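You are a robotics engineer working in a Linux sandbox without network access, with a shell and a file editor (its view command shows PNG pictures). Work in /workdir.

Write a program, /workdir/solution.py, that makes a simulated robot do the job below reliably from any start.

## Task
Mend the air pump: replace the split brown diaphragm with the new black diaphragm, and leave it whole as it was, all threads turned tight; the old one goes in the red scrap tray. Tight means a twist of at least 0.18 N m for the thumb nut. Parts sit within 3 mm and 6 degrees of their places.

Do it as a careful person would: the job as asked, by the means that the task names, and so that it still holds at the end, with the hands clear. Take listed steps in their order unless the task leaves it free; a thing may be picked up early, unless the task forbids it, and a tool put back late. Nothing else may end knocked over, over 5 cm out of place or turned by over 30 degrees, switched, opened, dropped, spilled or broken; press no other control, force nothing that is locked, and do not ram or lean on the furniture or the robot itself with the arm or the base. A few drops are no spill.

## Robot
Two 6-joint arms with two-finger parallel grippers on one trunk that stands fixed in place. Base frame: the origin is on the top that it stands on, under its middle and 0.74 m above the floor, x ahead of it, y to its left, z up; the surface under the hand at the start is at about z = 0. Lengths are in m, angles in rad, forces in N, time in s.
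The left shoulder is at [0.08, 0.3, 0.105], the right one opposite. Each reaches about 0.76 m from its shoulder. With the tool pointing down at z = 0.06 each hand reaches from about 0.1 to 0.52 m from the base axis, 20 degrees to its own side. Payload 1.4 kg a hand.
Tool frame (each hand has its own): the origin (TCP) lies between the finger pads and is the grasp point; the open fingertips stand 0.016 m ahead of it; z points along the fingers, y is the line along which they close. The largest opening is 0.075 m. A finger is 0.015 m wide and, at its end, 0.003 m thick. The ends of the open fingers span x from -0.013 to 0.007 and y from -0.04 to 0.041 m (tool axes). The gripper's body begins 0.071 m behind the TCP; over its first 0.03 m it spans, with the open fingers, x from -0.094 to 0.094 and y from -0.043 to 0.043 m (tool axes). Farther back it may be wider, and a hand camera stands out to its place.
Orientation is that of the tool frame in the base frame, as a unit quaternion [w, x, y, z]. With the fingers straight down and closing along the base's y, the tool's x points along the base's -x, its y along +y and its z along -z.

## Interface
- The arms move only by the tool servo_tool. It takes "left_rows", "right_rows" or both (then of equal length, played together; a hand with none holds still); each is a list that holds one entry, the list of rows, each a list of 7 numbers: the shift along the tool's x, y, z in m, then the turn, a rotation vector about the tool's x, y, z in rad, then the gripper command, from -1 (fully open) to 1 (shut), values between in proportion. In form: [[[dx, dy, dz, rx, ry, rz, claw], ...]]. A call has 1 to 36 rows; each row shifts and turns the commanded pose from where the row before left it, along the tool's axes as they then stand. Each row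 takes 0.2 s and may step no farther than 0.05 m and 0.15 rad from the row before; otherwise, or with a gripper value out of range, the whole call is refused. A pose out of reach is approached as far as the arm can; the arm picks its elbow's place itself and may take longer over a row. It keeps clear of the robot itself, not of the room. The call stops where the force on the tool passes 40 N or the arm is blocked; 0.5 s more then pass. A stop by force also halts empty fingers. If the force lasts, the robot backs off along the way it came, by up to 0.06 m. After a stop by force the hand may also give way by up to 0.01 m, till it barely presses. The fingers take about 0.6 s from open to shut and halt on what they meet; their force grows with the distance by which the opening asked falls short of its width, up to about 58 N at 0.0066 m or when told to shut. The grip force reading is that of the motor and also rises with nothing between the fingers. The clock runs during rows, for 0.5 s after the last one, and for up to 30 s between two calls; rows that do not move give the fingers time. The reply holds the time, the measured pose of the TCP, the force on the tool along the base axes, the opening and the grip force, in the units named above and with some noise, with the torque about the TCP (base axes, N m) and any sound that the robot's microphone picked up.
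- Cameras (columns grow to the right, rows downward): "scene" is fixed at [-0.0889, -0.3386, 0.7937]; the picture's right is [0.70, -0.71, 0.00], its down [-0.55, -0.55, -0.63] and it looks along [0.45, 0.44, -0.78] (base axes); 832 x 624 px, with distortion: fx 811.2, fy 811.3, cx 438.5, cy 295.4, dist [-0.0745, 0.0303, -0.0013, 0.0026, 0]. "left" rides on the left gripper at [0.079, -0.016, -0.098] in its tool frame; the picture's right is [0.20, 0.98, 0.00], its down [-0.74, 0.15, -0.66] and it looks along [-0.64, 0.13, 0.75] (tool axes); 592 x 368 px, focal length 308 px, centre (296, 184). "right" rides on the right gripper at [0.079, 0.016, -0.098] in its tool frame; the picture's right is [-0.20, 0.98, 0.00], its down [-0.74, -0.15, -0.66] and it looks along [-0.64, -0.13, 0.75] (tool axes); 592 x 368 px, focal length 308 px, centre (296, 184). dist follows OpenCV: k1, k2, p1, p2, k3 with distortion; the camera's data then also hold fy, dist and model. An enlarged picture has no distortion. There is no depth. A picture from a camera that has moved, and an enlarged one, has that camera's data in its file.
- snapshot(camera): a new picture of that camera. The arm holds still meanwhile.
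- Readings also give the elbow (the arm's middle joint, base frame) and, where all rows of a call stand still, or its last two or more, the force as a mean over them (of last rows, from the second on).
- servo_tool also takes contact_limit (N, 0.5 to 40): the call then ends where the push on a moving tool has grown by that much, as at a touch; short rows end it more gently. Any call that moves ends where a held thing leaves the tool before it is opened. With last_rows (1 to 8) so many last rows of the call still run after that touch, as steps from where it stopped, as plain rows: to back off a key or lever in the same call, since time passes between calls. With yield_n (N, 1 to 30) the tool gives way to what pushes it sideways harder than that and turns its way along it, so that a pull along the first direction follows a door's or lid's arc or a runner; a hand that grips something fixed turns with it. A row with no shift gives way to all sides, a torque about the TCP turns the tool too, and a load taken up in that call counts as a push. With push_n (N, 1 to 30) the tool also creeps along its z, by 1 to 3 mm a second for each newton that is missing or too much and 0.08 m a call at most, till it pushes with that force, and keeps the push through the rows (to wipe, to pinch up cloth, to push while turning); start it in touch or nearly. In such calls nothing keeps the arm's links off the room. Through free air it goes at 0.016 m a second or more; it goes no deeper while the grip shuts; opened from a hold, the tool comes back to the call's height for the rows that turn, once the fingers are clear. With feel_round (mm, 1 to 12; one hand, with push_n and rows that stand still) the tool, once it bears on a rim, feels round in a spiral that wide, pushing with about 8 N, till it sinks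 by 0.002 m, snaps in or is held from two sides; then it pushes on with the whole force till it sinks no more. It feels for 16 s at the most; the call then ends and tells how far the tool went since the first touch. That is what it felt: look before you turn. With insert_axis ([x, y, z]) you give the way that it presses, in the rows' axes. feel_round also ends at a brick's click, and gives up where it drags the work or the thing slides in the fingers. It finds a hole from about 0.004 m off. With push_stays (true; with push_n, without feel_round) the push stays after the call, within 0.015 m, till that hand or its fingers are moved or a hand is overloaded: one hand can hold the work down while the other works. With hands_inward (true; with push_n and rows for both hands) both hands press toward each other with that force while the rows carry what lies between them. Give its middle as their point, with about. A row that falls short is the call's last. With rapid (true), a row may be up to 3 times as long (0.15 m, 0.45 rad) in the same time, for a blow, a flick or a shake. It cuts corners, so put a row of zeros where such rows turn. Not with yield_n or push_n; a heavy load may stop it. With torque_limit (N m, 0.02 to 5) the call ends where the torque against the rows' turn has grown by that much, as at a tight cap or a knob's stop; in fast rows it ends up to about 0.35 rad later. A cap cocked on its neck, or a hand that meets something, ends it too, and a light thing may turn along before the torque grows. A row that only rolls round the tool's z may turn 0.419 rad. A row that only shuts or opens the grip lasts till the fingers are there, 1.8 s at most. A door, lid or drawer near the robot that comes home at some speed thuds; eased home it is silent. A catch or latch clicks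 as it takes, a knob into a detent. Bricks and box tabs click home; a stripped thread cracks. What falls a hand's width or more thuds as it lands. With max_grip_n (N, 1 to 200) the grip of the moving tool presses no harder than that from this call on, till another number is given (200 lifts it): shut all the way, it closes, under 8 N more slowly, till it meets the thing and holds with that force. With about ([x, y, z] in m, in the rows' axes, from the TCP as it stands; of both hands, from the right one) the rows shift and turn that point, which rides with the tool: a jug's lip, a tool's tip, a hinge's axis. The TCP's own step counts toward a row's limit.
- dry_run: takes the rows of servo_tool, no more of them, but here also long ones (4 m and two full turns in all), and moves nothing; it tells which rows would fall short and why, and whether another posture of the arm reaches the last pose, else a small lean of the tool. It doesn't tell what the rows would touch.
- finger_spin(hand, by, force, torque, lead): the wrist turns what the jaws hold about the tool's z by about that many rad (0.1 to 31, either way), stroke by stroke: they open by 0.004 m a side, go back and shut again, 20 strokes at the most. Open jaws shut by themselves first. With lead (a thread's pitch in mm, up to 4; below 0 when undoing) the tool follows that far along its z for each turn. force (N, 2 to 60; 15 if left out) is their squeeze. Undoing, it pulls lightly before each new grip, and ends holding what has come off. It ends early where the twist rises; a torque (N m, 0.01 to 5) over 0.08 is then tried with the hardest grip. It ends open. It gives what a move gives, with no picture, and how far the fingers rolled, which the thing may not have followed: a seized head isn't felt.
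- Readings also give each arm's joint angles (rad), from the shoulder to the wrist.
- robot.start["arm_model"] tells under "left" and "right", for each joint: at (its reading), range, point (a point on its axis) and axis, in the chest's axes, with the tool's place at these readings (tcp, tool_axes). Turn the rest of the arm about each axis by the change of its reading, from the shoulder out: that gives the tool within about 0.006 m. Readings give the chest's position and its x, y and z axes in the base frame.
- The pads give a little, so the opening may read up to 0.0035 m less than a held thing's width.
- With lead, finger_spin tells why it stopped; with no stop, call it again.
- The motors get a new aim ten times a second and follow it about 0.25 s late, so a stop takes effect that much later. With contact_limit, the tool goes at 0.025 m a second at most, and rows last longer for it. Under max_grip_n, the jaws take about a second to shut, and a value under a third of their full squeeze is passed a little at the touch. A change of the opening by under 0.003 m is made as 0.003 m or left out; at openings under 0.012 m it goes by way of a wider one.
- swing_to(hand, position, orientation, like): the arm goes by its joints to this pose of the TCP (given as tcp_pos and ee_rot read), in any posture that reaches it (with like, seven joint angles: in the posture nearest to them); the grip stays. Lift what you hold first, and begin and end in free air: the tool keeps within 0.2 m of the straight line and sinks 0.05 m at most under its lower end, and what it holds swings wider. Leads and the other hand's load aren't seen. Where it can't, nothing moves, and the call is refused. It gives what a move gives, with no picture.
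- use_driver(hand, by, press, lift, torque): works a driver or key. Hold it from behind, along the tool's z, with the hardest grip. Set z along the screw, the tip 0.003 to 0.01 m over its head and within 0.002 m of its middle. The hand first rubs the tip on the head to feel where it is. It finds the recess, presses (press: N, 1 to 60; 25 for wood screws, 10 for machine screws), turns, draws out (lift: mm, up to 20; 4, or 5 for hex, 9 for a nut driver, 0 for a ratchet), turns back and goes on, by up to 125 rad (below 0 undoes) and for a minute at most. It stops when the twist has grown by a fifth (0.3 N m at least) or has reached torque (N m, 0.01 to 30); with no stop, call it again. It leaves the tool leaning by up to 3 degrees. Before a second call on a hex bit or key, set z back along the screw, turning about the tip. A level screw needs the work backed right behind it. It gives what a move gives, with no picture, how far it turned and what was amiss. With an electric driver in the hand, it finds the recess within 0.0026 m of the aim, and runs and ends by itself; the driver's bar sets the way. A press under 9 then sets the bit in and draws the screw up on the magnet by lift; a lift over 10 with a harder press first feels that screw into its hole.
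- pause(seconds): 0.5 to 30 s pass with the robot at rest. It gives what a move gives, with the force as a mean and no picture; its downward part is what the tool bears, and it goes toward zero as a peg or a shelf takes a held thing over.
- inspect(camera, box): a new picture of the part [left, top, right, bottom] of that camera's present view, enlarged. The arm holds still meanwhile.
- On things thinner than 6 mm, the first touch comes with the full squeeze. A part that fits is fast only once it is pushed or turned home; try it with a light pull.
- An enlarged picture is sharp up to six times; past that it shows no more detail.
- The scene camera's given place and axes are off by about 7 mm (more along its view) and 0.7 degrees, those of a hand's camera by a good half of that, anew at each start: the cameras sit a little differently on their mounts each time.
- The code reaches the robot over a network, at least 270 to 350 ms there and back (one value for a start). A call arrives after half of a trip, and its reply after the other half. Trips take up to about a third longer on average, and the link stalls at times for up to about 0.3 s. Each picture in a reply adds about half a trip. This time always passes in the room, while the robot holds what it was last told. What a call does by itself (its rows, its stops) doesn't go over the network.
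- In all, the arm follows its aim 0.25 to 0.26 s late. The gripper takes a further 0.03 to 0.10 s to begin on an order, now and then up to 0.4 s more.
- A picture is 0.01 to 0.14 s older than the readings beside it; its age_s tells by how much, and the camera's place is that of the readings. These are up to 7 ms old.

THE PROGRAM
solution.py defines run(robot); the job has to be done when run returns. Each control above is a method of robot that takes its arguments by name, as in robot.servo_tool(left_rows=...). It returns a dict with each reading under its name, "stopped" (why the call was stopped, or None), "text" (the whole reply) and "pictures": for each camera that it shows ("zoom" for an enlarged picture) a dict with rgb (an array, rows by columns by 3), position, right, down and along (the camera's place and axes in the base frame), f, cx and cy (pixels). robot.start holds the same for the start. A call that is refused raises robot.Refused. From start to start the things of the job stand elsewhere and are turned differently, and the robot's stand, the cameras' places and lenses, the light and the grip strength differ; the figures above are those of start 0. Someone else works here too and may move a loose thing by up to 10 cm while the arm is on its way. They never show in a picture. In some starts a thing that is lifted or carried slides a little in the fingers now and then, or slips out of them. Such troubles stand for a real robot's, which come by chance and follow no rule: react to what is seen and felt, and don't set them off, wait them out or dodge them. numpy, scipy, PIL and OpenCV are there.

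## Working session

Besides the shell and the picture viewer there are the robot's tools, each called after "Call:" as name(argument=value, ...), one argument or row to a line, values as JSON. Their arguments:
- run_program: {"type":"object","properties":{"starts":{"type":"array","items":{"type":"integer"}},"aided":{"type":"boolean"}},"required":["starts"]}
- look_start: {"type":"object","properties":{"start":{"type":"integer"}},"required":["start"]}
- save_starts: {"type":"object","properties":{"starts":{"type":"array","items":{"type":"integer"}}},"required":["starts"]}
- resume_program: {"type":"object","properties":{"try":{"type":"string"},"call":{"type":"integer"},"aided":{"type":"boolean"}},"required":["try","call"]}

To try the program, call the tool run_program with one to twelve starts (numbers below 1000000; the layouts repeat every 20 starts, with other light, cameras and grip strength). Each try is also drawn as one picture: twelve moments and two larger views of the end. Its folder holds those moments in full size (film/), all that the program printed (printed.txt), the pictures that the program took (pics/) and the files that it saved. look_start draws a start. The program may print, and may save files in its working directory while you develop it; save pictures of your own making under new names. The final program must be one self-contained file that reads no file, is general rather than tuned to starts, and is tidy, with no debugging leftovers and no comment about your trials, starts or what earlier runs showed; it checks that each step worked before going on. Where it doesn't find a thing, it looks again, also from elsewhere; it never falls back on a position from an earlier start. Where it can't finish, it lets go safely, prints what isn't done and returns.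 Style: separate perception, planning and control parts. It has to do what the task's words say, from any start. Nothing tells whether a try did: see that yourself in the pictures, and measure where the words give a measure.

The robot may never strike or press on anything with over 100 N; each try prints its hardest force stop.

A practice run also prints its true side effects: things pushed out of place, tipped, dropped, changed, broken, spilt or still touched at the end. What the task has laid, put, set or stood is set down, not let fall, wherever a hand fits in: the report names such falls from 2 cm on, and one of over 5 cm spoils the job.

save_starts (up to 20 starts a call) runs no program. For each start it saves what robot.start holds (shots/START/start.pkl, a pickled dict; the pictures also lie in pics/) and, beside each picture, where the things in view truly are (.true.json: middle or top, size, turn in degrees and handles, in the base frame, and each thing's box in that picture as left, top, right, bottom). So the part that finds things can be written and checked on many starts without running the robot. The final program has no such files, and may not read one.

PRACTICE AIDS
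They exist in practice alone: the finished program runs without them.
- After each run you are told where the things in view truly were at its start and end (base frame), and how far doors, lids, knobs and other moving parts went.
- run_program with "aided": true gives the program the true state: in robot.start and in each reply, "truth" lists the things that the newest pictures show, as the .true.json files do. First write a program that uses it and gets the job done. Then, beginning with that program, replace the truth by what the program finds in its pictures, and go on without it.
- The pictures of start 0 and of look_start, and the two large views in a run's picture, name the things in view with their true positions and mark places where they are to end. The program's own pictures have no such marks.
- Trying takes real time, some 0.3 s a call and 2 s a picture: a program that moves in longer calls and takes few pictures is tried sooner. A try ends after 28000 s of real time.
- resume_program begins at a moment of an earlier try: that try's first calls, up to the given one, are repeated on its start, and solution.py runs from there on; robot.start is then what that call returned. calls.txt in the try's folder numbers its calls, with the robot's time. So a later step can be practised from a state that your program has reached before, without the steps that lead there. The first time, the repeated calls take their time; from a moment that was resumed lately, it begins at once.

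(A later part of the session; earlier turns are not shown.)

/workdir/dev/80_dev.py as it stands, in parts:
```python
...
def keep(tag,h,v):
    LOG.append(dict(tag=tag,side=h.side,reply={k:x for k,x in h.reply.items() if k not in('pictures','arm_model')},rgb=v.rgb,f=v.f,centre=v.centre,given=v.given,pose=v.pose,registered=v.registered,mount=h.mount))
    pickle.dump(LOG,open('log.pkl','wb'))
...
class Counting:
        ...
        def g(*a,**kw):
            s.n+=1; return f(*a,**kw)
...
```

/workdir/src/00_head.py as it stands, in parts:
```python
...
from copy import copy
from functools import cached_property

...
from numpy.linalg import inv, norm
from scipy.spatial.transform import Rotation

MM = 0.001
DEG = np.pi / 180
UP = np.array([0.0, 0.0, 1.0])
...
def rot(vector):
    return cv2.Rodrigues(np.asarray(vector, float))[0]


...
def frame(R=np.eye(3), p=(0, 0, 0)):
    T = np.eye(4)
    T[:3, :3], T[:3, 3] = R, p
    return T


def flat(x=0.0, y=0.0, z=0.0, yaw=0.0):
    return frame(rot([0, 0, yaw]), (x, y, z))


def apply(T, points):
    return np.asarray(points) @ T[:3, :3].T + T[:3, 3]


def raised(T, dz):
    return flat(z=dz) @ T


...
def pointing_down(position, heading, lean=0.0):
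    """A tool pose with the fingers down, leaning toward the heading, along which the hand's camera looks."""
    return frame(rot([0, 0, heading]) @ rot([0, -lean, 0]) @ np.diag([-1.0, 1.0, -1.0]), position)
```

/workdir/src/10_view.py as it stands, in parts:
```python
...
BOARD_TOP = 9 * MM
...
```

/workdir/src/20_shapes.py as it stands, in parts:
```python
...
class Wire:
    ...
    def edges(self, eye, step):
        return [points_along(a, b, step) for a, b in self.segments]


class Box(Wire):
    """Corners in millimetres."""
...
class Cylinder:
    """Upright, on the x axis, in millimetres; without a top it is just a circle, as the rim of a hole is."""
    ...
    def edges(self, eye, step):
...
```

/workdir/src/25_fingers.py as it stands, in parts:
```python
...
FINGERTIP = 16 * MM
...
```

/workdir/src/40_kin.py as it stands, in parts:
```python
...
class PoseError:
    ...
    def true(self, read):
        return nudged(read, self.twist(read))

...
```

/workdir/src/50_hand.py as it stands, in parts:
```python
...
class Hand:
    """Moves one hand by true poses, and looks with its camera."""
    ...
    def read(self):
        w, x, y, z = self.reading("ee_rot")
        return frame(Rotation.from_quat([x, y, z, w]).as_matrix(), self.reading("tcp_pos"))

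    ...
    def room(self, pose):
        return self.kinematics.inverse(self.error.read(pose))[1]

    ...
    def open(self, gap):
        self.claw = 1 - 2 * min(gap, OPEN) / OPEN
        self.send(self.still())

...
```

View /workdir/v/a.png

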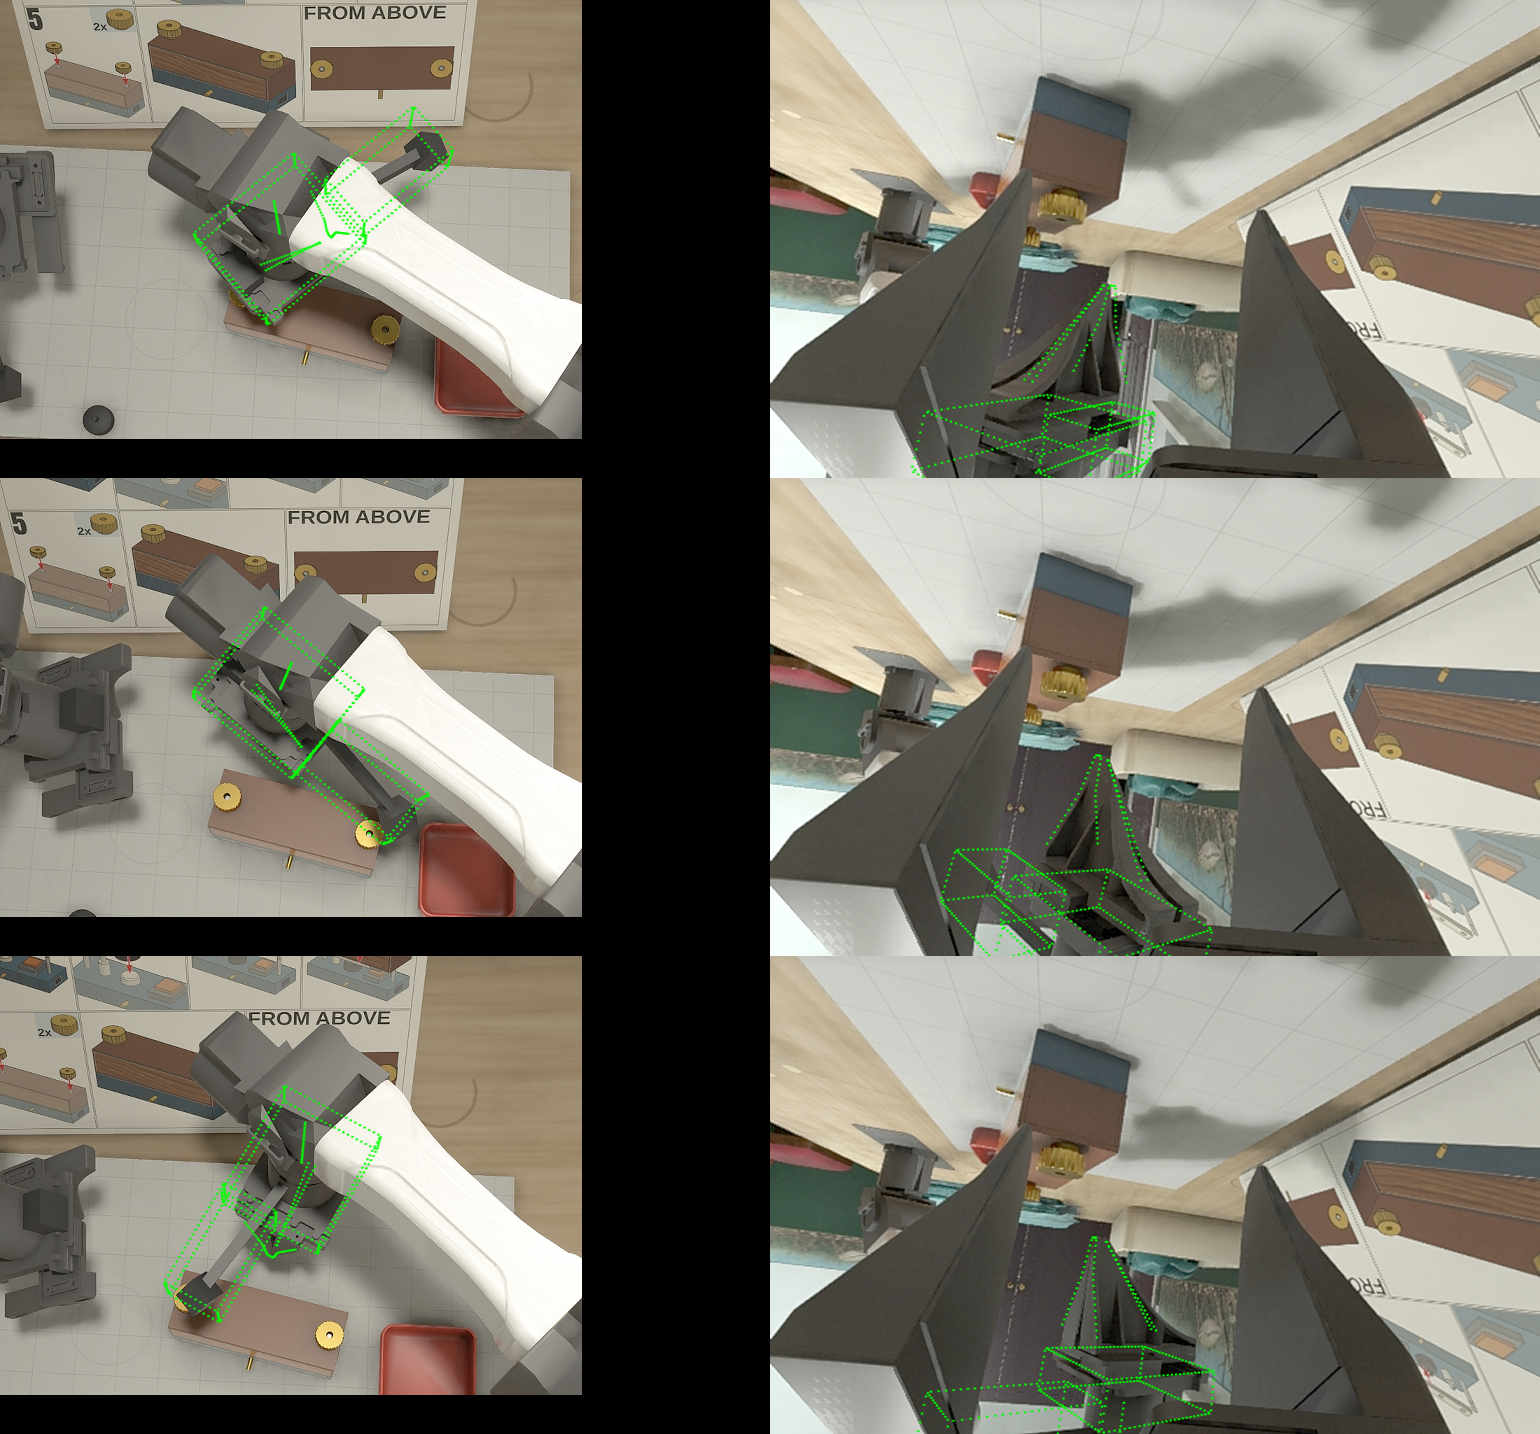

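```bash
cd /workdir
cat > src/42_clear.py <<'EOF'


# ======================================================================================
# Planning: keeping clear
# ======================================================================================

class Hull(Wire):
    """The solid between two rectangles (x0, x1, y0, y1, z), in millimetres."""

    def __init__(self, *rectangles):
        near, far = (np.array([(x0, y0, z), (x1, y0, z), (x1, y1, z), (x0, y1, z)]) * MM
                     for x0, x1, y0, y1, z in rectangles)
        super().__init__([*zip(near, far), *zip(near, np.roll(near, 1, 0)), *zip(far, np.roll(far, 1, 0))])
        planes = np.unique(ConvexHull(np.r_[near, far]).equations.round(9), axis=0)
        self.normals, self.offsets = planes[:, :3], -planes[:, 3]


class Solid:
    """Convex shapes with points on their edges, and the margin that each point is to keep."""

    def __init__(self, shapes, margin=lambda points: np.zeros(len(points))):
        self.shapes = [shape for shape in shapes if shape.normals is not None]
        self.points = np.vstack([points for shape in self.shapes for points, _ in shape.edges(np.ones(3), 6 * MM)])
        self.margin = margin
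        self.margins = margin(self.points)
        self.radius = norm(self.points, axis=1).max()

    def distances(self, points):
        return np.min([(points @ shape.normals.T - shape.offsets).max(1) for shape in self.shapes], axis=0)


@cache
def gripper(gap_mm, side):
    """The hand as a solid; its margin grows away from the fingertips."""
    shapes, half, camera = [], gap_mm / 2, -16 if side == "left" else 16
    for sign in (-1, 1):
        tip, knee, root = ((back, front, sign * half, sign * (half + thickness), z) for back, front, thickness, z in
                           ((-4.5, 5.5, 3, 16), (-29, 6, 7.5, -12), (-88, 7, 26, -71)))
        shapes += [Hull(tip, knee), Hull(knee, root)]
    width = max(43, half + 26)
    shapes += [Box((-94, -width, -101), (8, width, -71)), Box((8, camera - 15, -118), (96, camera + 15, -84)),
               Box((-82, -38, -215), (-6, 38, -101))]
    return Solid(shapes, lambda points: 0.07 * norm(points - UP * FINGERTIP, axis=1))


def clearance(a, pose_a, b, pose_b):
    """The room between two solids beyond their margins."""
    if norm(pose_a[:3, 3] - pose_b[:3, 3]) > a.radius + b.radius + 0.03:
        return 0.03
    in_b, in_a = apply(inv(pose_b) @ pose_a, a.points), apply(inv(pose_a) @ pose_b, b.points)
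    return min((b.distances(in_b) - np.maximum(a.margins, b.margin(in_b))).min(),
               (a.distances(in_a) - np.maximum(b.margins, a.margin(in_a))).min())


def headroom(solid, pose, obstacles):
    """The least room between a solid and the board or any obstacle, given as (solid, pose)."""
    board = (apply(pose, solid.points)[:, 2] - BOARD_TOP - solid.margins).min()
    return min([board] + [clearance(solid, pose, *obstacle) for obstacle in obstacles])
EOF
sed -i 's/^from functools import cached_property$/from functools import cache, cached_property\nfrom itertools import product/; s/^from scipy.spatial.transform import Rotation$/from scipy.spatial import ConvexHull\nfrom scipy.spatial.transform import Rotation/' src/00_head.py
python3 --version
cat > t15.py <<'EOF'
exec(open('off.py').read())
np.set_printoptions(precision=2,suppress=True,linewidth=200)
class Fake:
    def __init__(s,start): s.start=start
    def snapshot(s,camera): return {'pictures':{camera:s.start['pictures'][camera]}}
def things(s):
    d={}
    for c in('left','right','scene'):
        for t in json.load(open(f'shots/{s}/pics/000_{c}.true.json'))['things']: d[t['name']]=t
    return d
INNER=[Cylinder(-66,3,22,67),Cylinder(66,3,22,67),Cylinder(-44,6,22,38),Cylinder(-44,3,38,49),Box((22,-19,22),(52,19,30)),Box((27,-10,30),(47,10,34))]
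OLD=[Cylinder(-12,14,22,36),Cylinder(-12,2.6,36,48)]
inner=Solid(INNER); full=Solid(INNER+OLD+[Box((-78,-28,0),(78,28,18))])
def azimuth(h,p): return np.arctan2(*(p-h.kinematics.base)[1::-1])
def holds(h,P):
    out=[]; g=gripper(0,h.side)
    for x,y,z in[(12,0,22),(12,-17,22),(12,17,22),(-34,-18,22),(-34,18,22),(37,0,34),(-48,-18,22),(-48,18,22),(60,-17,22),(60,17,22)]:
        c=np.array([28*x+22*12,28*y])/12; res=12*norm(np.maximum(np.abs(c)-[78,28],0))*MM; p=apply(P,np.array([x,y,z])*MM)
        for a,lean,roll in product(range(-60,61,20),(25,40,55,68),(-100,-70,-35,0,35,70,100)):
            R=pointing_down([0,0,0],azimuth(h,p)+a*DEG,lean*DEG)[:3,:3]@rot([0,0,roll*DEG])
            tips=np.array([(x_,y_,16) for x_ in(-4.5,5.5) for y_ in(-3,3)])*MM@R.T
            T=frame(R,p-np.r_[tips.mean(0)[:2],tips[:,2].min()])
            if apply(T,g.points)[:,2].min()<.018 or h.room(T)<0.05 or h.room(raised(T,.05))<0: continue
            c=headroom(g,T,[(full,P)])
            if c>.002: out.append((res,c,(x,y,a,lean,roll),T))
    return out
def pulls(h,P):
    out=[]; p=apply(P,[-.012,0,.042]); g=gripper(38,h.side)
    for a,lean in product(range(-110,111,20),(-8,0,8,16,24)):
        T=pointing_down(p,azimuth(h,p)+a*DEG,lean*DEG)
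        if h.room(T)<0 or h.room(raised(T,.055))<0: continue
        c=headroom(g,T,[(inner,P)])
        if c>.002: out.append((c,(a,lean),T))
    return out
if __name__=='__main__':
  for s in (0,1,4,5,7,9,12,13,16,17,19):
    f=Fake(pickle.load(open(f'shots/{s}/start.pkl','rb'))); H={k:Hand(f,k) for k in('left','right')}; c=things(s)['air pump chassis']; P=flat(*c['centre'][:2],.009,c['yaw']*DEG)
    for a,b in(('left','right'),('right','left')):
        t=time.time(); pu=pulls(H[a],P)
        if not pu: continue
        ho=holds(H[b],P); best={}
        for res,c,k,T in ho:
            if k[:2] in best and best[k[:2]][0]>12: continue
            for c2,k2,T2 in pu:
                d=clearance(gripper(0,b),T,gripper(38,a),T2)
                if d*1e3>best.get(k[:2],[0])[0]: best[k[:2]]=(round(d*1e3,1),k[2:],k2,round(res,2))
        print(s,a,len(pu),len(ho),round(time.time()-t),{k:v for k,v in best.items() if v[0]>3})
EOF
timeout 550 python3 t15.py | sed 's/np.float64//g'
```

```text
Python 3.13.15
0 left 33 208 7 {(12, -17): ((10.9), (-60, 55, -100), (90, 8), (0.14)), (-34, -18): ((10.4), (-60, 55, -100), (-50, -8), (0.17)), (-34, 18): ((7.5), (60, 68, 70), (-110, -8), (0.17)), (-48, -18): ((13.3), (-60, 55, -100), (-50, 0), (0.22)), (-48, 18): ((7.4), (60, 68, 70), (-110, -8), (0.22)), (60, -17): ((24.1), (-60, 55, 35), (-10, 0), (1.02)), (60, 17): ((17.2), (0, 40, 70), (-70, 24), (1.02))}
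0 right 8 198 5 {(12, -17): ((5.9), (40, 68, -70), (-10, 16), (0.14)), (-34, -18): ((13.3), (-20, 55, -100), (50, 24), (0.17)), (-48, -18): ((19.6), (-40, 55, -100), (50, 24), (0.22)), (60, -17): ((17.8), (40, 40, 100), (-110, -8), (1.02))}
1 left 26 234 6 {(12, -17): ((9.1), (-40, 68, 70), (-50, 24), (0.14)), (-34, -18): ((15.7), (-40, 68, 70), (30, -8), (0.17)), (-48, -18): ((16.7), (-60, 55, -100), (-30, 0), (0.22)), (60, -17): ((21.8), (0, 55, 35), (30, -8), (1.02)), (60, 17): ((18.5), (60, 40, 70), (-10, 24), (1.02))}
1 right 8 211 5 {(12, -17): ((3.4), (60, 55, 100), (70, 16), (0.14)), (-34, -18): ((10.3), (20, 55, 70), (-110, -8), (0.17)), (-34, 18): ((13.4), (-60, 55, -100), (30, 24), (0.17)), (-48, -18): ((13.8), (20, 40, 100), (-110, -8), (0.22)), (-48, 18): ((18.4), (-60, 55, -100), (30, 24), (0.22))}
4 left 29 217 7 {(12, -17): ((7.5), (-60, 55, -100), (110, 8), (0.14)), (-34, -18): ((11.1), (-60, 55, -100), (-30, 0), (0.17)), (-34, 18): ((9.4), (60, 68, 70), (-110, -8), (0.17)), (-48, -18): ((8.4), (-60, 55, -100), (-50, 0), (0.22)), (-48, 18): ((8.9), (60, 68, 70), (-110, -8), (0.22)), (60, -17): ((18.2), (-40, 55, -70), (-30, 0), (1.02)), (60, 17): ((13.4), (0, 40, 100), (-10, 24), (1.02))}
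4 right 12 216 5 {(12, -17): ((3.5), (40, 68, -70), (-10, 16), (0.14)), (-34, -18): ((12.6), (-20, 55, -100), (50, 24), (0.17)), (-34, 18): ((13.0), (-60, 68, -70), (-10, 16), (0.17)), (-48, -18): ((20.2), (-20, 55, -100), (50, 24), (0.22)), (-48, 18): ((18.9), (-60, 55, -100), (10, 24), (0.22)), (60, -17): ((20.5), (60, 40, 100), (-110, -8), (1.02))}
5 left 26 231 5 {(12, -17): ((10.0), (-20, 68, 70), (-50, 24), (0.14)), (-34, -18): ((12.7), (-40, 68, 70), (10, 0), (0.17)), (-48, -18): ((19.3), (-60, 55, -100), (50, 0), (0.22)), (60, -17): ((19.5), (20, 55, 100), (-10, 24), (1.02))}
5 right 1 210 4 {(12, 17): ((4.9), (-60, 68, -70), (-50, 24), (0.14)), (-48, 18): ((9.9), (-40, 55, -100), (-50, 24), (0.22))}
7 left 21 213 6 {(12, -17): ((11.3), (-20, 55, -100), (110, 8), (0.14)), (-34, -18): ((8.8), (-60, 55, -100), (-50, 8), (0.17)), (-48, -18): ((15.4), (-60, 55, -100), (-50, 8), (0.22)), (60, -17): ((23.0), (-20, 55, 35), (10, 8), (1.02)), (60, 17): ((20.0), (40, 40, 70), (-30, 24), (1.02))}
7 right 6 227 5 {(-34, -18): ((10.4), (0, 55, -100), (70, 24), (0.17)), (-34, 18): ((13.8), (-60, 68, -70), (10, 24), (0.17)), (-48, -18): ((12.3), (-40, 55, 70), (50, 24), (0.22)), (-48, 18): ((21.1), (-60, 55, -100), (30, 24), (0.22)), (60, -17): ((20.1), (60, 55, 100), (70, 24), (1.02))}
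9 left 29 133 5 {(12, -17): ((5.7), (-60, 55, -100), (70, 16), (0.14)), (-34, -18): ((9.9), (-40, 55, -100), (-50, 0), (0.17)), (-48, -18): ((6.2), (-40, 55, -100), (-50, 0), (0.22)), (60, -17): ((26.5), (-40, 55, -70), (90, -8), (1.02)), (60, 17): ((15.4), (0, 40, 100), (-50, 24), (1.02))}
12 right 35 62 3 {(-34, -18): ((12.8), (40, 55, 100), (-50, 0), (0.17)), (-34, 18): ((13.6), (-40, 68, -70), (-90, -8), (0.17)), (-48, -18): ((13.0), (0, 40, 100), (-90, -8), (0.22)), (-48, 18): ((19.1), (-40, 55, -100), (90, 24), (0.22))}
13 left 31 202 8 {(12, -17): ((6.8), (-60, 55, -70), (110, 0), (0.14)), (-34, -18): ((10.9), (-60, 55, -100), (-30, 0), (0.17)), (-34, 18): ((13.3), (60, 68, 70), (-110, -8), (0.17)), (-48, -18): ((8.3), (-60, 55, -100), (-30, 0), (0.22)), (-48, 18): ((12.9), (60, 68, 70), (-110, -8), (0.22)), (60, -17): ((23.5), (-60, 55, 35), (-10, -8), (1.02)), (60, 17): ((18.6), (0, 40, 70), (-50, 24), (1.02))}
13 right 9 190 5 {(12, -17): ((4.0), (20, 55, 100), (10, 8), (0.14)), (-34, -18): ((11.9), (-20, 55, -100), (30, 24), (0.17)), (-34, 18): ((10.3), (-60, 55, -100), (-10, 24), (0.17)), (-48, -18): ((19.7), (-20, 55, -100), (30, 24), (0.22)), (-48, 18): ((20.0), (-60, 55, -100), (-10, 24), (0.22)), (60, -17): ((12.3), (60, 40, 100), (30, 16), (1.02))}
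16 left 30 207 7 {(12, 17): ((10.1), (60, 68, 70), (-50, 24), (0.14)), (-34, -18): ((8.9), (-60, 55, -100), (-50, -8), (0.17)), (-34, 18): ((8.3), (60, 68, 70), (-110, -8), (0.17)), (-48, -18): ((5.8), (-60, 55, -100), (-50, -8), (0.22)), (-48, 18): ((16.7), (60, 68, 70), (-110, -8), (0.22)), (60, -17): ((25.2), (-60, 40, -100), (-50, 24), (1.02)), (60, 17): ((19.7), (-20, 40, 70), (-70, 24), (1.02))}
16 right 10 226 5 {(-34, -18): ((10.9), (-40, 55, -100), (10, 24), (0.17)), (-48, -18): ((19.2), (-60, 55, -100), (10, 24), (0.22)), (60, -17): ((13.6), (20, 40, 100), (10, 8), (1.02))}
17 right 29 166 5 {(12, 17): ((5.8), (-60, 68, -70), (110, 8), (0.14)), (-34, -18): ((13.4), (40, 55, 100), (-70, 0), (0.17)), (-34, 18): ((12.3), (-60, 55, -100), (50, 24), (0.17)), (-48, -18): ((15.8), (0, 40, 100), (-110, -8), (0.22)), (-48, 18): ((19.9), (-60, 55, -100), (50, 24), (0.22))}
19 right 30 153 5 {(12, 17): ((9.3), (-40, 68, -70), (-10, 24), (0.14)), (-34, -18): ((9.1), (40, 55, 100), (-50, -8), (0.17)), (-34, 18): ((14.7), (-60, 68, -70), (-110, -8), (0.17)), (-48, -18): ((15.9), (40, 40, 100), (-70, -8), (0.22)), (-48, 18): ((12.2), (-40, 55, -100), (-70, -8), (0.22))}
```

```bash
cd /workdir; ls; ls src dev runs; wc -l src/* dev/*
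```

```text
build.sh
ck
dev
exp.py
kin.py
lg.py
lib0.py
lib1.py
mg.py
mont.py
off.py
pics
rect.py
runs
shots
solution.py
src
start0
summ.py
t1.py
t10.py
t11.py
t12.py
t13.py
t14.py
t15.py
t2.py
t3.py
t4.py
t5.py
t6.py
t7.py
t8.py
t9.py
v
vis0.py
vis1.py
dev:
80_dev.py
e1.py
e2.py
e3.py
e4.py
e5.py
e6.py

runs:
002_start4
003_start4
004_start4
005_start4
006_start4
007_start4
008_start14
008_start15
008_start3
009_start4
010_start4
011_start4
012_start4
013_start4
014_start4
015_start4

src:
00_head.py
10_view.py
20_shapes.py
25_fingers.py
40_kin.py
42_clear.py
50_hand.py
   93 src/00_head.py
  188 src/10_view.py
  136 src/20_shapes.py
   42 src/25_fingers.py
  109 src/40_kin.py
   58 src/42_clear.py
  130 src/50_hand.py
   50 dev/80_dev.py
   22 dev/e1.py
   27 dev/e2.py
   22 dev/e3.py
   25 dev/e4.py
   14 dev/e5.py
    9 dev/e6.py
  925 total
```

```bash
cd /workdir; cat src/00_head.py src/10_view.py
```

```text
"""Mend the air pump: swap its split diaphragm for the new one and close it up again.

The grid printed on the project board serves as a calibration plate. Every picture is registered
to it, which tells where a hand truly is, and the parts are found by fitting their edges.
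"""
from copy import copy
from functools import cache, cached_property
from itertools import product

import cv2
import numpy as np
from numpy.linalg import inv, norm
from scipy.spatial import ConvexHull
from scipy.spatial.transform import Rotation

MM = 0.001
DEG = np.pi / 180
UP = np.array([0.0, 0.0, 1.0])


class Trouble(Exception):
    """A step cannot be finished."""


# ======================================================================================
# Geometry: poses are 4 x 4 matrices
# ======================================================================================

def rot(vector):
    return cv2.Rodrigues(np.asarray(vector, float))[0]


def rotvec(R):
    return Rotation.from_matrix(R).as_rotvec()


def frame(R=np.eye(3), p=(0, 0, 0)):
    T = np.eye(4)
    T[:3, :3], T[:3, 3] = R, p
    return T


def flat(x=0.0, y=0.0, z=0.0, yaw=0.0):
    return frame(rot([0, 0, yaw]), (x, y, z))


def apply(T, points):
    return np.asarray(points) @ T[:3, :3].T + T[:3, 3]


def raised(T, dz):
    return flat(z=dz) @ T


def nudged(T, twist):
    """T shifted and turned about its own origin, along the axes of the frame it is given in."""
    return frame(rot(twist[3:]) @ T[:3, :3], T[:3, 3] + twist[:3])


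def difference(A, B):
    """The twist that nudges A onto B."""
    return np.r_[B[:3, 3] - A[:3, 3], rotvec(B[:3, :3] @ A[:3, :3].T)]


def about(point, turn):
    """The motion that turns by a rotation vector about a point."""
    R = rot(turn)
    return frame(R, point - R @ point)


def unit(v):
    return np.asarray(v, float) / max(norm(v), 1e-12)


def wrap(angle):
    return (angle + np.pi) % (2 * np.pi) - np.pi


def angle_about(axis, a, b):
    return np.arctan2(axis @ np.cross(a, b), a @ b - (axis @ a) * (axis @ b))


def yaw_of(T):
    return np.arctan2(T[1, 0], T[0, 0])


def tilt_of(T):
    return np.arccos(np.clip(T[2, 2], -1, 1))


def pointing_down(position, heading, lean=0.0):
    """A tool pose with the fingers down, leaning toward the heading, along which the hand's camera looks."""
    return frame(rot([0, 0, heading]) @ rot([0, -lean, 0]) @ np.diag([-1.0, 1.0, -1.0]), position)


# ======================================================================================
# Perception: pictures, and the board's grid as a calibration plate
# ======================================================================================

BOARD_TOP = 9 * MM
BOARD_HALF = np.array([300, 145]) * MM
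GRID_PITCH = 40 * MM
GRID_PHASE = np.array([0, 5]) * MM


def sample(image, uv):
    """Bilinear samples at pixel positions of any shape."""
    count = uv[..., 0].size
    table = np.zeros((-(-max(count, 1) // 512) * 512, 2), np.float32)
    table[:count] = uv.reshape(-1, 2)
    values = cv2.remap(image, table.reshape(-1, 512, 2), None, cv2.INTER_LINEAR, borderMode=cv2.BORDER_REPLICATE)
    return values.reshape((len(table),) + image.shape[2:])[:count].reshape(uv.shape[:-1] + image.shape[2:])


def derivative(image, du, dv):
    return cv2.Sobel(image, cv2.CV_32F, du, dv, ksize=3) / (8 if du + dv == 1 else 4)


class View:
    """An undistorted picture with its camera's pose, as given and as best known."""

    def __init__(self, picture):
        self.f = float(picture["f"])
        self.centre = np.array([picture["cx"], picture["cy"]], float) - 0.5
        self.rgb = np.ascontiguousarray(picture["rgb"])
        self.size = np.array(self.rgb.shape[1::-1])
        if picture.get("dist") is not None:
            lens, ideal = (np.array([[self.f, 0, self.centre[0]], [0, fy, self.centre[1]], [0, 0, 1]])
                           for fy in (picture["fy"], self.f))
            self.rgb = cv2.undistort(self.rgb, lens, np.array(picture["dist"], float), None, ideal)
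        u, _, vt = np.linalg.svd(np.array([picture["right"], picture["down"], picture["along"]], float).T)
        self.given = frame(u @ vt, picture["position"])
        self.pose = self.given.copy()
        self.covered = np.zeros(self.rgb.shape[:2], np.uint8)
        self.registered = False

    @property
    def eye(self):
        return self.pose[:3, 3]

    def project(self, points):
        local = apply(inv(self.pose), points)
        return local[..., :2] / np.maximum(local[..., 2:], 1e-3) * self.f + self.centre

    def rays(self, uv):
        uv = np.asarray(uv, float)
        return np.concatenate([(uv - self.centre) / self.f, np.ones(uv.shape[:-1] + (1,))], -1)

    def on_plane(self, uv, z, pose=None):
        pose = self.pose if pose is None else pose
        rays = self.rays(uv) @ pose[:3, :3].T
        return pose[:3, 3] + rays * (z - pose[2, 3]) / np.minimum(rays[..., 2:], -1e-3)

    def shows(self, uv, margin=3):
        inside = (uv > margin).all(-1) & (uv < self.size - 1 - margin).all(-1)
        return inside & (sample(self.covered, uv) == 0)

    @cached_property
    def gradients(self):
        colour = cv2.GaussianBlur(self.rgb.astype(np.float32), (0, 0), 0.9) + 14
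        features = np.dstack([np.sqrt(colour.mean(2)) / 7, 1.5 * np.log(colour[..., 0] / colour[..., 1]),
                              1.5 * np.log(colour[..., 2] / colour[..., 1])])
        return derivative(features, 1, 0), derivative(features, 0, 1)


def line_filter(angle, width=1.1, length=3.5):
    """Answers to a thin dark line whose normal has this angle."""
    v, u = np.mgrid[-8:9, -8:9]
    across, along = (u * np.cos(angle) + v * np.sin(angle)) / width, (v * np.cos(angle) - u * np.sin(angle)) / length
    bell = np.exp(-(across ** 2 + along ** 2) / 2)
    kernel = bell * (across ** 2 - (bell * across ** 2).sum() / bell.sum())
    return (kernel / norm(kernel)).astype(np.float32)


def thin_lines(view):
    """Points on thin dark lines over grey ground that stand out from the grain, and the lines' normals."""
    rgb = view.rgb.astype(np.float32)
    grey, angles = rgb.mean(2), np.arange(12) * np.pi / 12
    answers = np.array([cv2.filter2D(grey, -1, line_filter(angle)) for angle in angles])
    strength = answers.max(0)
    crosswise = np.take_along_axis(answers, (answers.argmax(0)[None] + 6) % 12, 0)[0]
    grain = cv2.medianBlur(np.clip(np.abs(crosswise) * 20, 0, 255).astype(np.uint8), 25) / 20 + 0.25
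    rows, columns = np.nonzero((strength > 4.5 * grain) & (strength > 3 * np.abs(crosswise)) & (view.covered == 0))
    angle = np.angle(np.exp(2j * angles) @ np.maximum(answers[:, rows, columns], 0) ** 2) / 2
    points, normals = np.c_[columns, rows].astype(float), np.c_[np.cos(angle), np.sin(angle)]
    left, middle, right = (sample(strength, points + k * normals) for k in (-1, 0, 1))
    keep = (middle >= left) & (middle > right)
    offsets = 0.5 * (left - right)[keep] / (left - 2 * middle + right)[keep]
    points, normals = points[keep] + offsets[:, None] * normals[keep], normals[keep]

    along = np.arange(-4, 5, 2)[:, None, None] * normals[:, ::-1] * [-1, 1]
    before, middle, after = (sample(grey, points + along + 3 * k * normals).mean(0) for k in (-1, 0, 1))
    depth = np.minimum(before, after) - middle
    colour = sample(cv2.GaussianBlur(rgb, (0, 0), 2), points)
    keep = ((depth > 0.25 * np.abs(before - after)) & (depth < 0.3 * middle) & view.shows(points, 5)
            & (np.ptp(colour, axis=1) < 0.33 * (colour.max(1) + 5)) & (middle > 30))
    return points[keep], normals[keep]


class GridFit:
    """Finds a camera's pose in the board's frame from the grid lines in its picture."""

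    def __init__(self, view, guess, doubt):
        self.view, self.guess, self.doubt, self.prior = view, guess, doubt, inv(doubt)
        points, normals = thin_lines(view)
        ground = view.on_plane(points, BOARD_TOP, guess)
        keep = (np.abs(ground[:, :2]) < BOARD_HALF + 0.01 + 3 * np.sqrt(doubt[0, 0])).all(1)
        keep &= norm(ground - guess[:3, 3], axis=1) < max(0.5, 2 * guess[2, 3])
        self.rays, self.normals, self.index = view.rays(points[keep]), normals[keep], np.arange(keep.sum())

    def slants(self, R, family=None):
        """How far each point's direction is from that of the grid lines of the nearer family, and that family."""
        directions = [R[k, :2] - self.rays[:, :2] * R[k, 2] for k in (1, 0)]
        slants = np.array([(d * self.normals).sum(1) / norm(d, axis=1) for d in directions]).T
        family = np.abs(slants).argmin(1) if family is None else family
        return slants[self.index, family], family

    def slopes(self, R, family):
        rays = self.rays @ R.T
        return rays[self.index, family] / -np.minimum(rays[:, 2], -1e-3)

    def orientation(self):
        """The camera's turn from the lines' directions alone."""
        R = self.guess[:3, :3]
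        for scale in (0.2, 0.15, 0.1, 0.07, 0.05, 0.04):
            error, family = self.slants(R)
            J = np.array([self.slants(rot(1e-4 * axis) @ R, family)[0] - error for axis in np.eye(3)]).T / 1e-4
            weighted = J.T / (1 + (error / scale) ** 2) ** 2
            R = rot(-np.linalg.solve(weighted @ J + 0.5 * np.eye(3), weighted @ error)) @ R
        return R

    def placed(self, R, pivot):
        """The camera, so turned about the pivot, shifted to agree with the lines' spacing and phase."""
        near = apply(self.guess, pivot) - R @ pivot
        slant, family = self.slants(R)
        slopes = self.slopes(R, family)
        heights = near[2] - BOARD_TOP + np.linspace(-3, 3, 31) * min(np.sqrt(self.doubt[2, 2]), 8 * MM)
        waves = np.array([np.exp(2j * np.pi * heights[:, None] * slopes[(family == k) & (np.abs(slant) < 0.15)]
                                 / GRID_PITCH).sum(1) for k in (0, 1)])
        best = np.abs(waves).sum(0).argmax()
        xy = GRID_PHASE - np.angle(waves[:, best]) / (2 * np.pi) * GRID_PITCH
        return frame(R, np.r_[xy + GRID_PITCH * np.round((near[:2] - xy) / GRID_PITCH), heights[best] + BOARD_TOP])

    def misses(self, T, family, lines):
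        planes = np.zeros((len(lines), 3))
        planes[self.index, family], planes[:, 2] = T[2, 3] - BOARD_TOP, lines - T[:2, 3][family]
        planes = planes @ T[:3, :3]
        return (planes * self.rays).sum(1) / norm(planes[:, :2], axis=1) * self.view.f

    def refine(self, T):
        """A score, the pose, the information that the lines hold on it, and how many points of each family fit."""
        for scale in (8, 6, 4, 3, 2, 1.5, 1, 0.7, 0.5):
            slant, family = self.slants(T[:3, :3])
            place = T[:2, 3][family] + self.slopes(T[:3, :3], family) * (T[2, 3] - BOARD_TOP)
            lines = GRID_PHASE[family] + GRID_PITCH * np.round((place - GRID_PHASE[family]) / GRID_PITCH)
            error = self.misses(T, family, lines)
            J = np.array([self.misses(nudged(T, 1e-5 * step), family, lines) - error for step in np.eye(6)]).T / 1e-5
            weights = 1 / (1 + (error / scale) ** 2 + (slant / 0.12) ** 4) ** 2
            weighted = J.T * weights / (4 * max(scale, 1) ** 2)
            off, information = difference(T, self.guess), weighted @ J
            T = nudged(T, np.linalg.solve(information + self.prior, self.prior @ off - weighted @ error))
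        counts = np.bincount(family[(np.abs(error) < 0.8) & (np.abs(slant) < 0.15)], minlength=2)
        return weights.sum() - off @ self.prior @ off, T, information, counts


def register(view, board, doubt, pivot):
    """Sets the view's pose from the grid and returns its covariance, or None if the grid is not made out.

    `doubt` is the covariance of the view's present pose, and `pivot` the point that is best known in it.
    """
    spin = np.kron(np.eye(2), board[:3, :3])
    grid = GridFit(view, inv(board) @ view.pose, spin.T @ doubt @ spin)
    if len(grid.index) < 80:
        return None
    starts = grid.guess, grid.placed(grid.guess[:3, :3], pivot), grid.placed(grid.orientation(), pivot)
    _, T, information, counts = max((grid.refine(start) for start in starts), key=lambda result: result[0])
    off = difference(grid.guess, T)
    if counts.min() < 40 or counts.sum() < 0.4 * len(grid.index) or off @ grid.prior @ off > 60:
        return None
    view.pose, view.registered = board @ T, True
    return spin @ inv(information + 0.01 * grid.prior) @ spin.T
```

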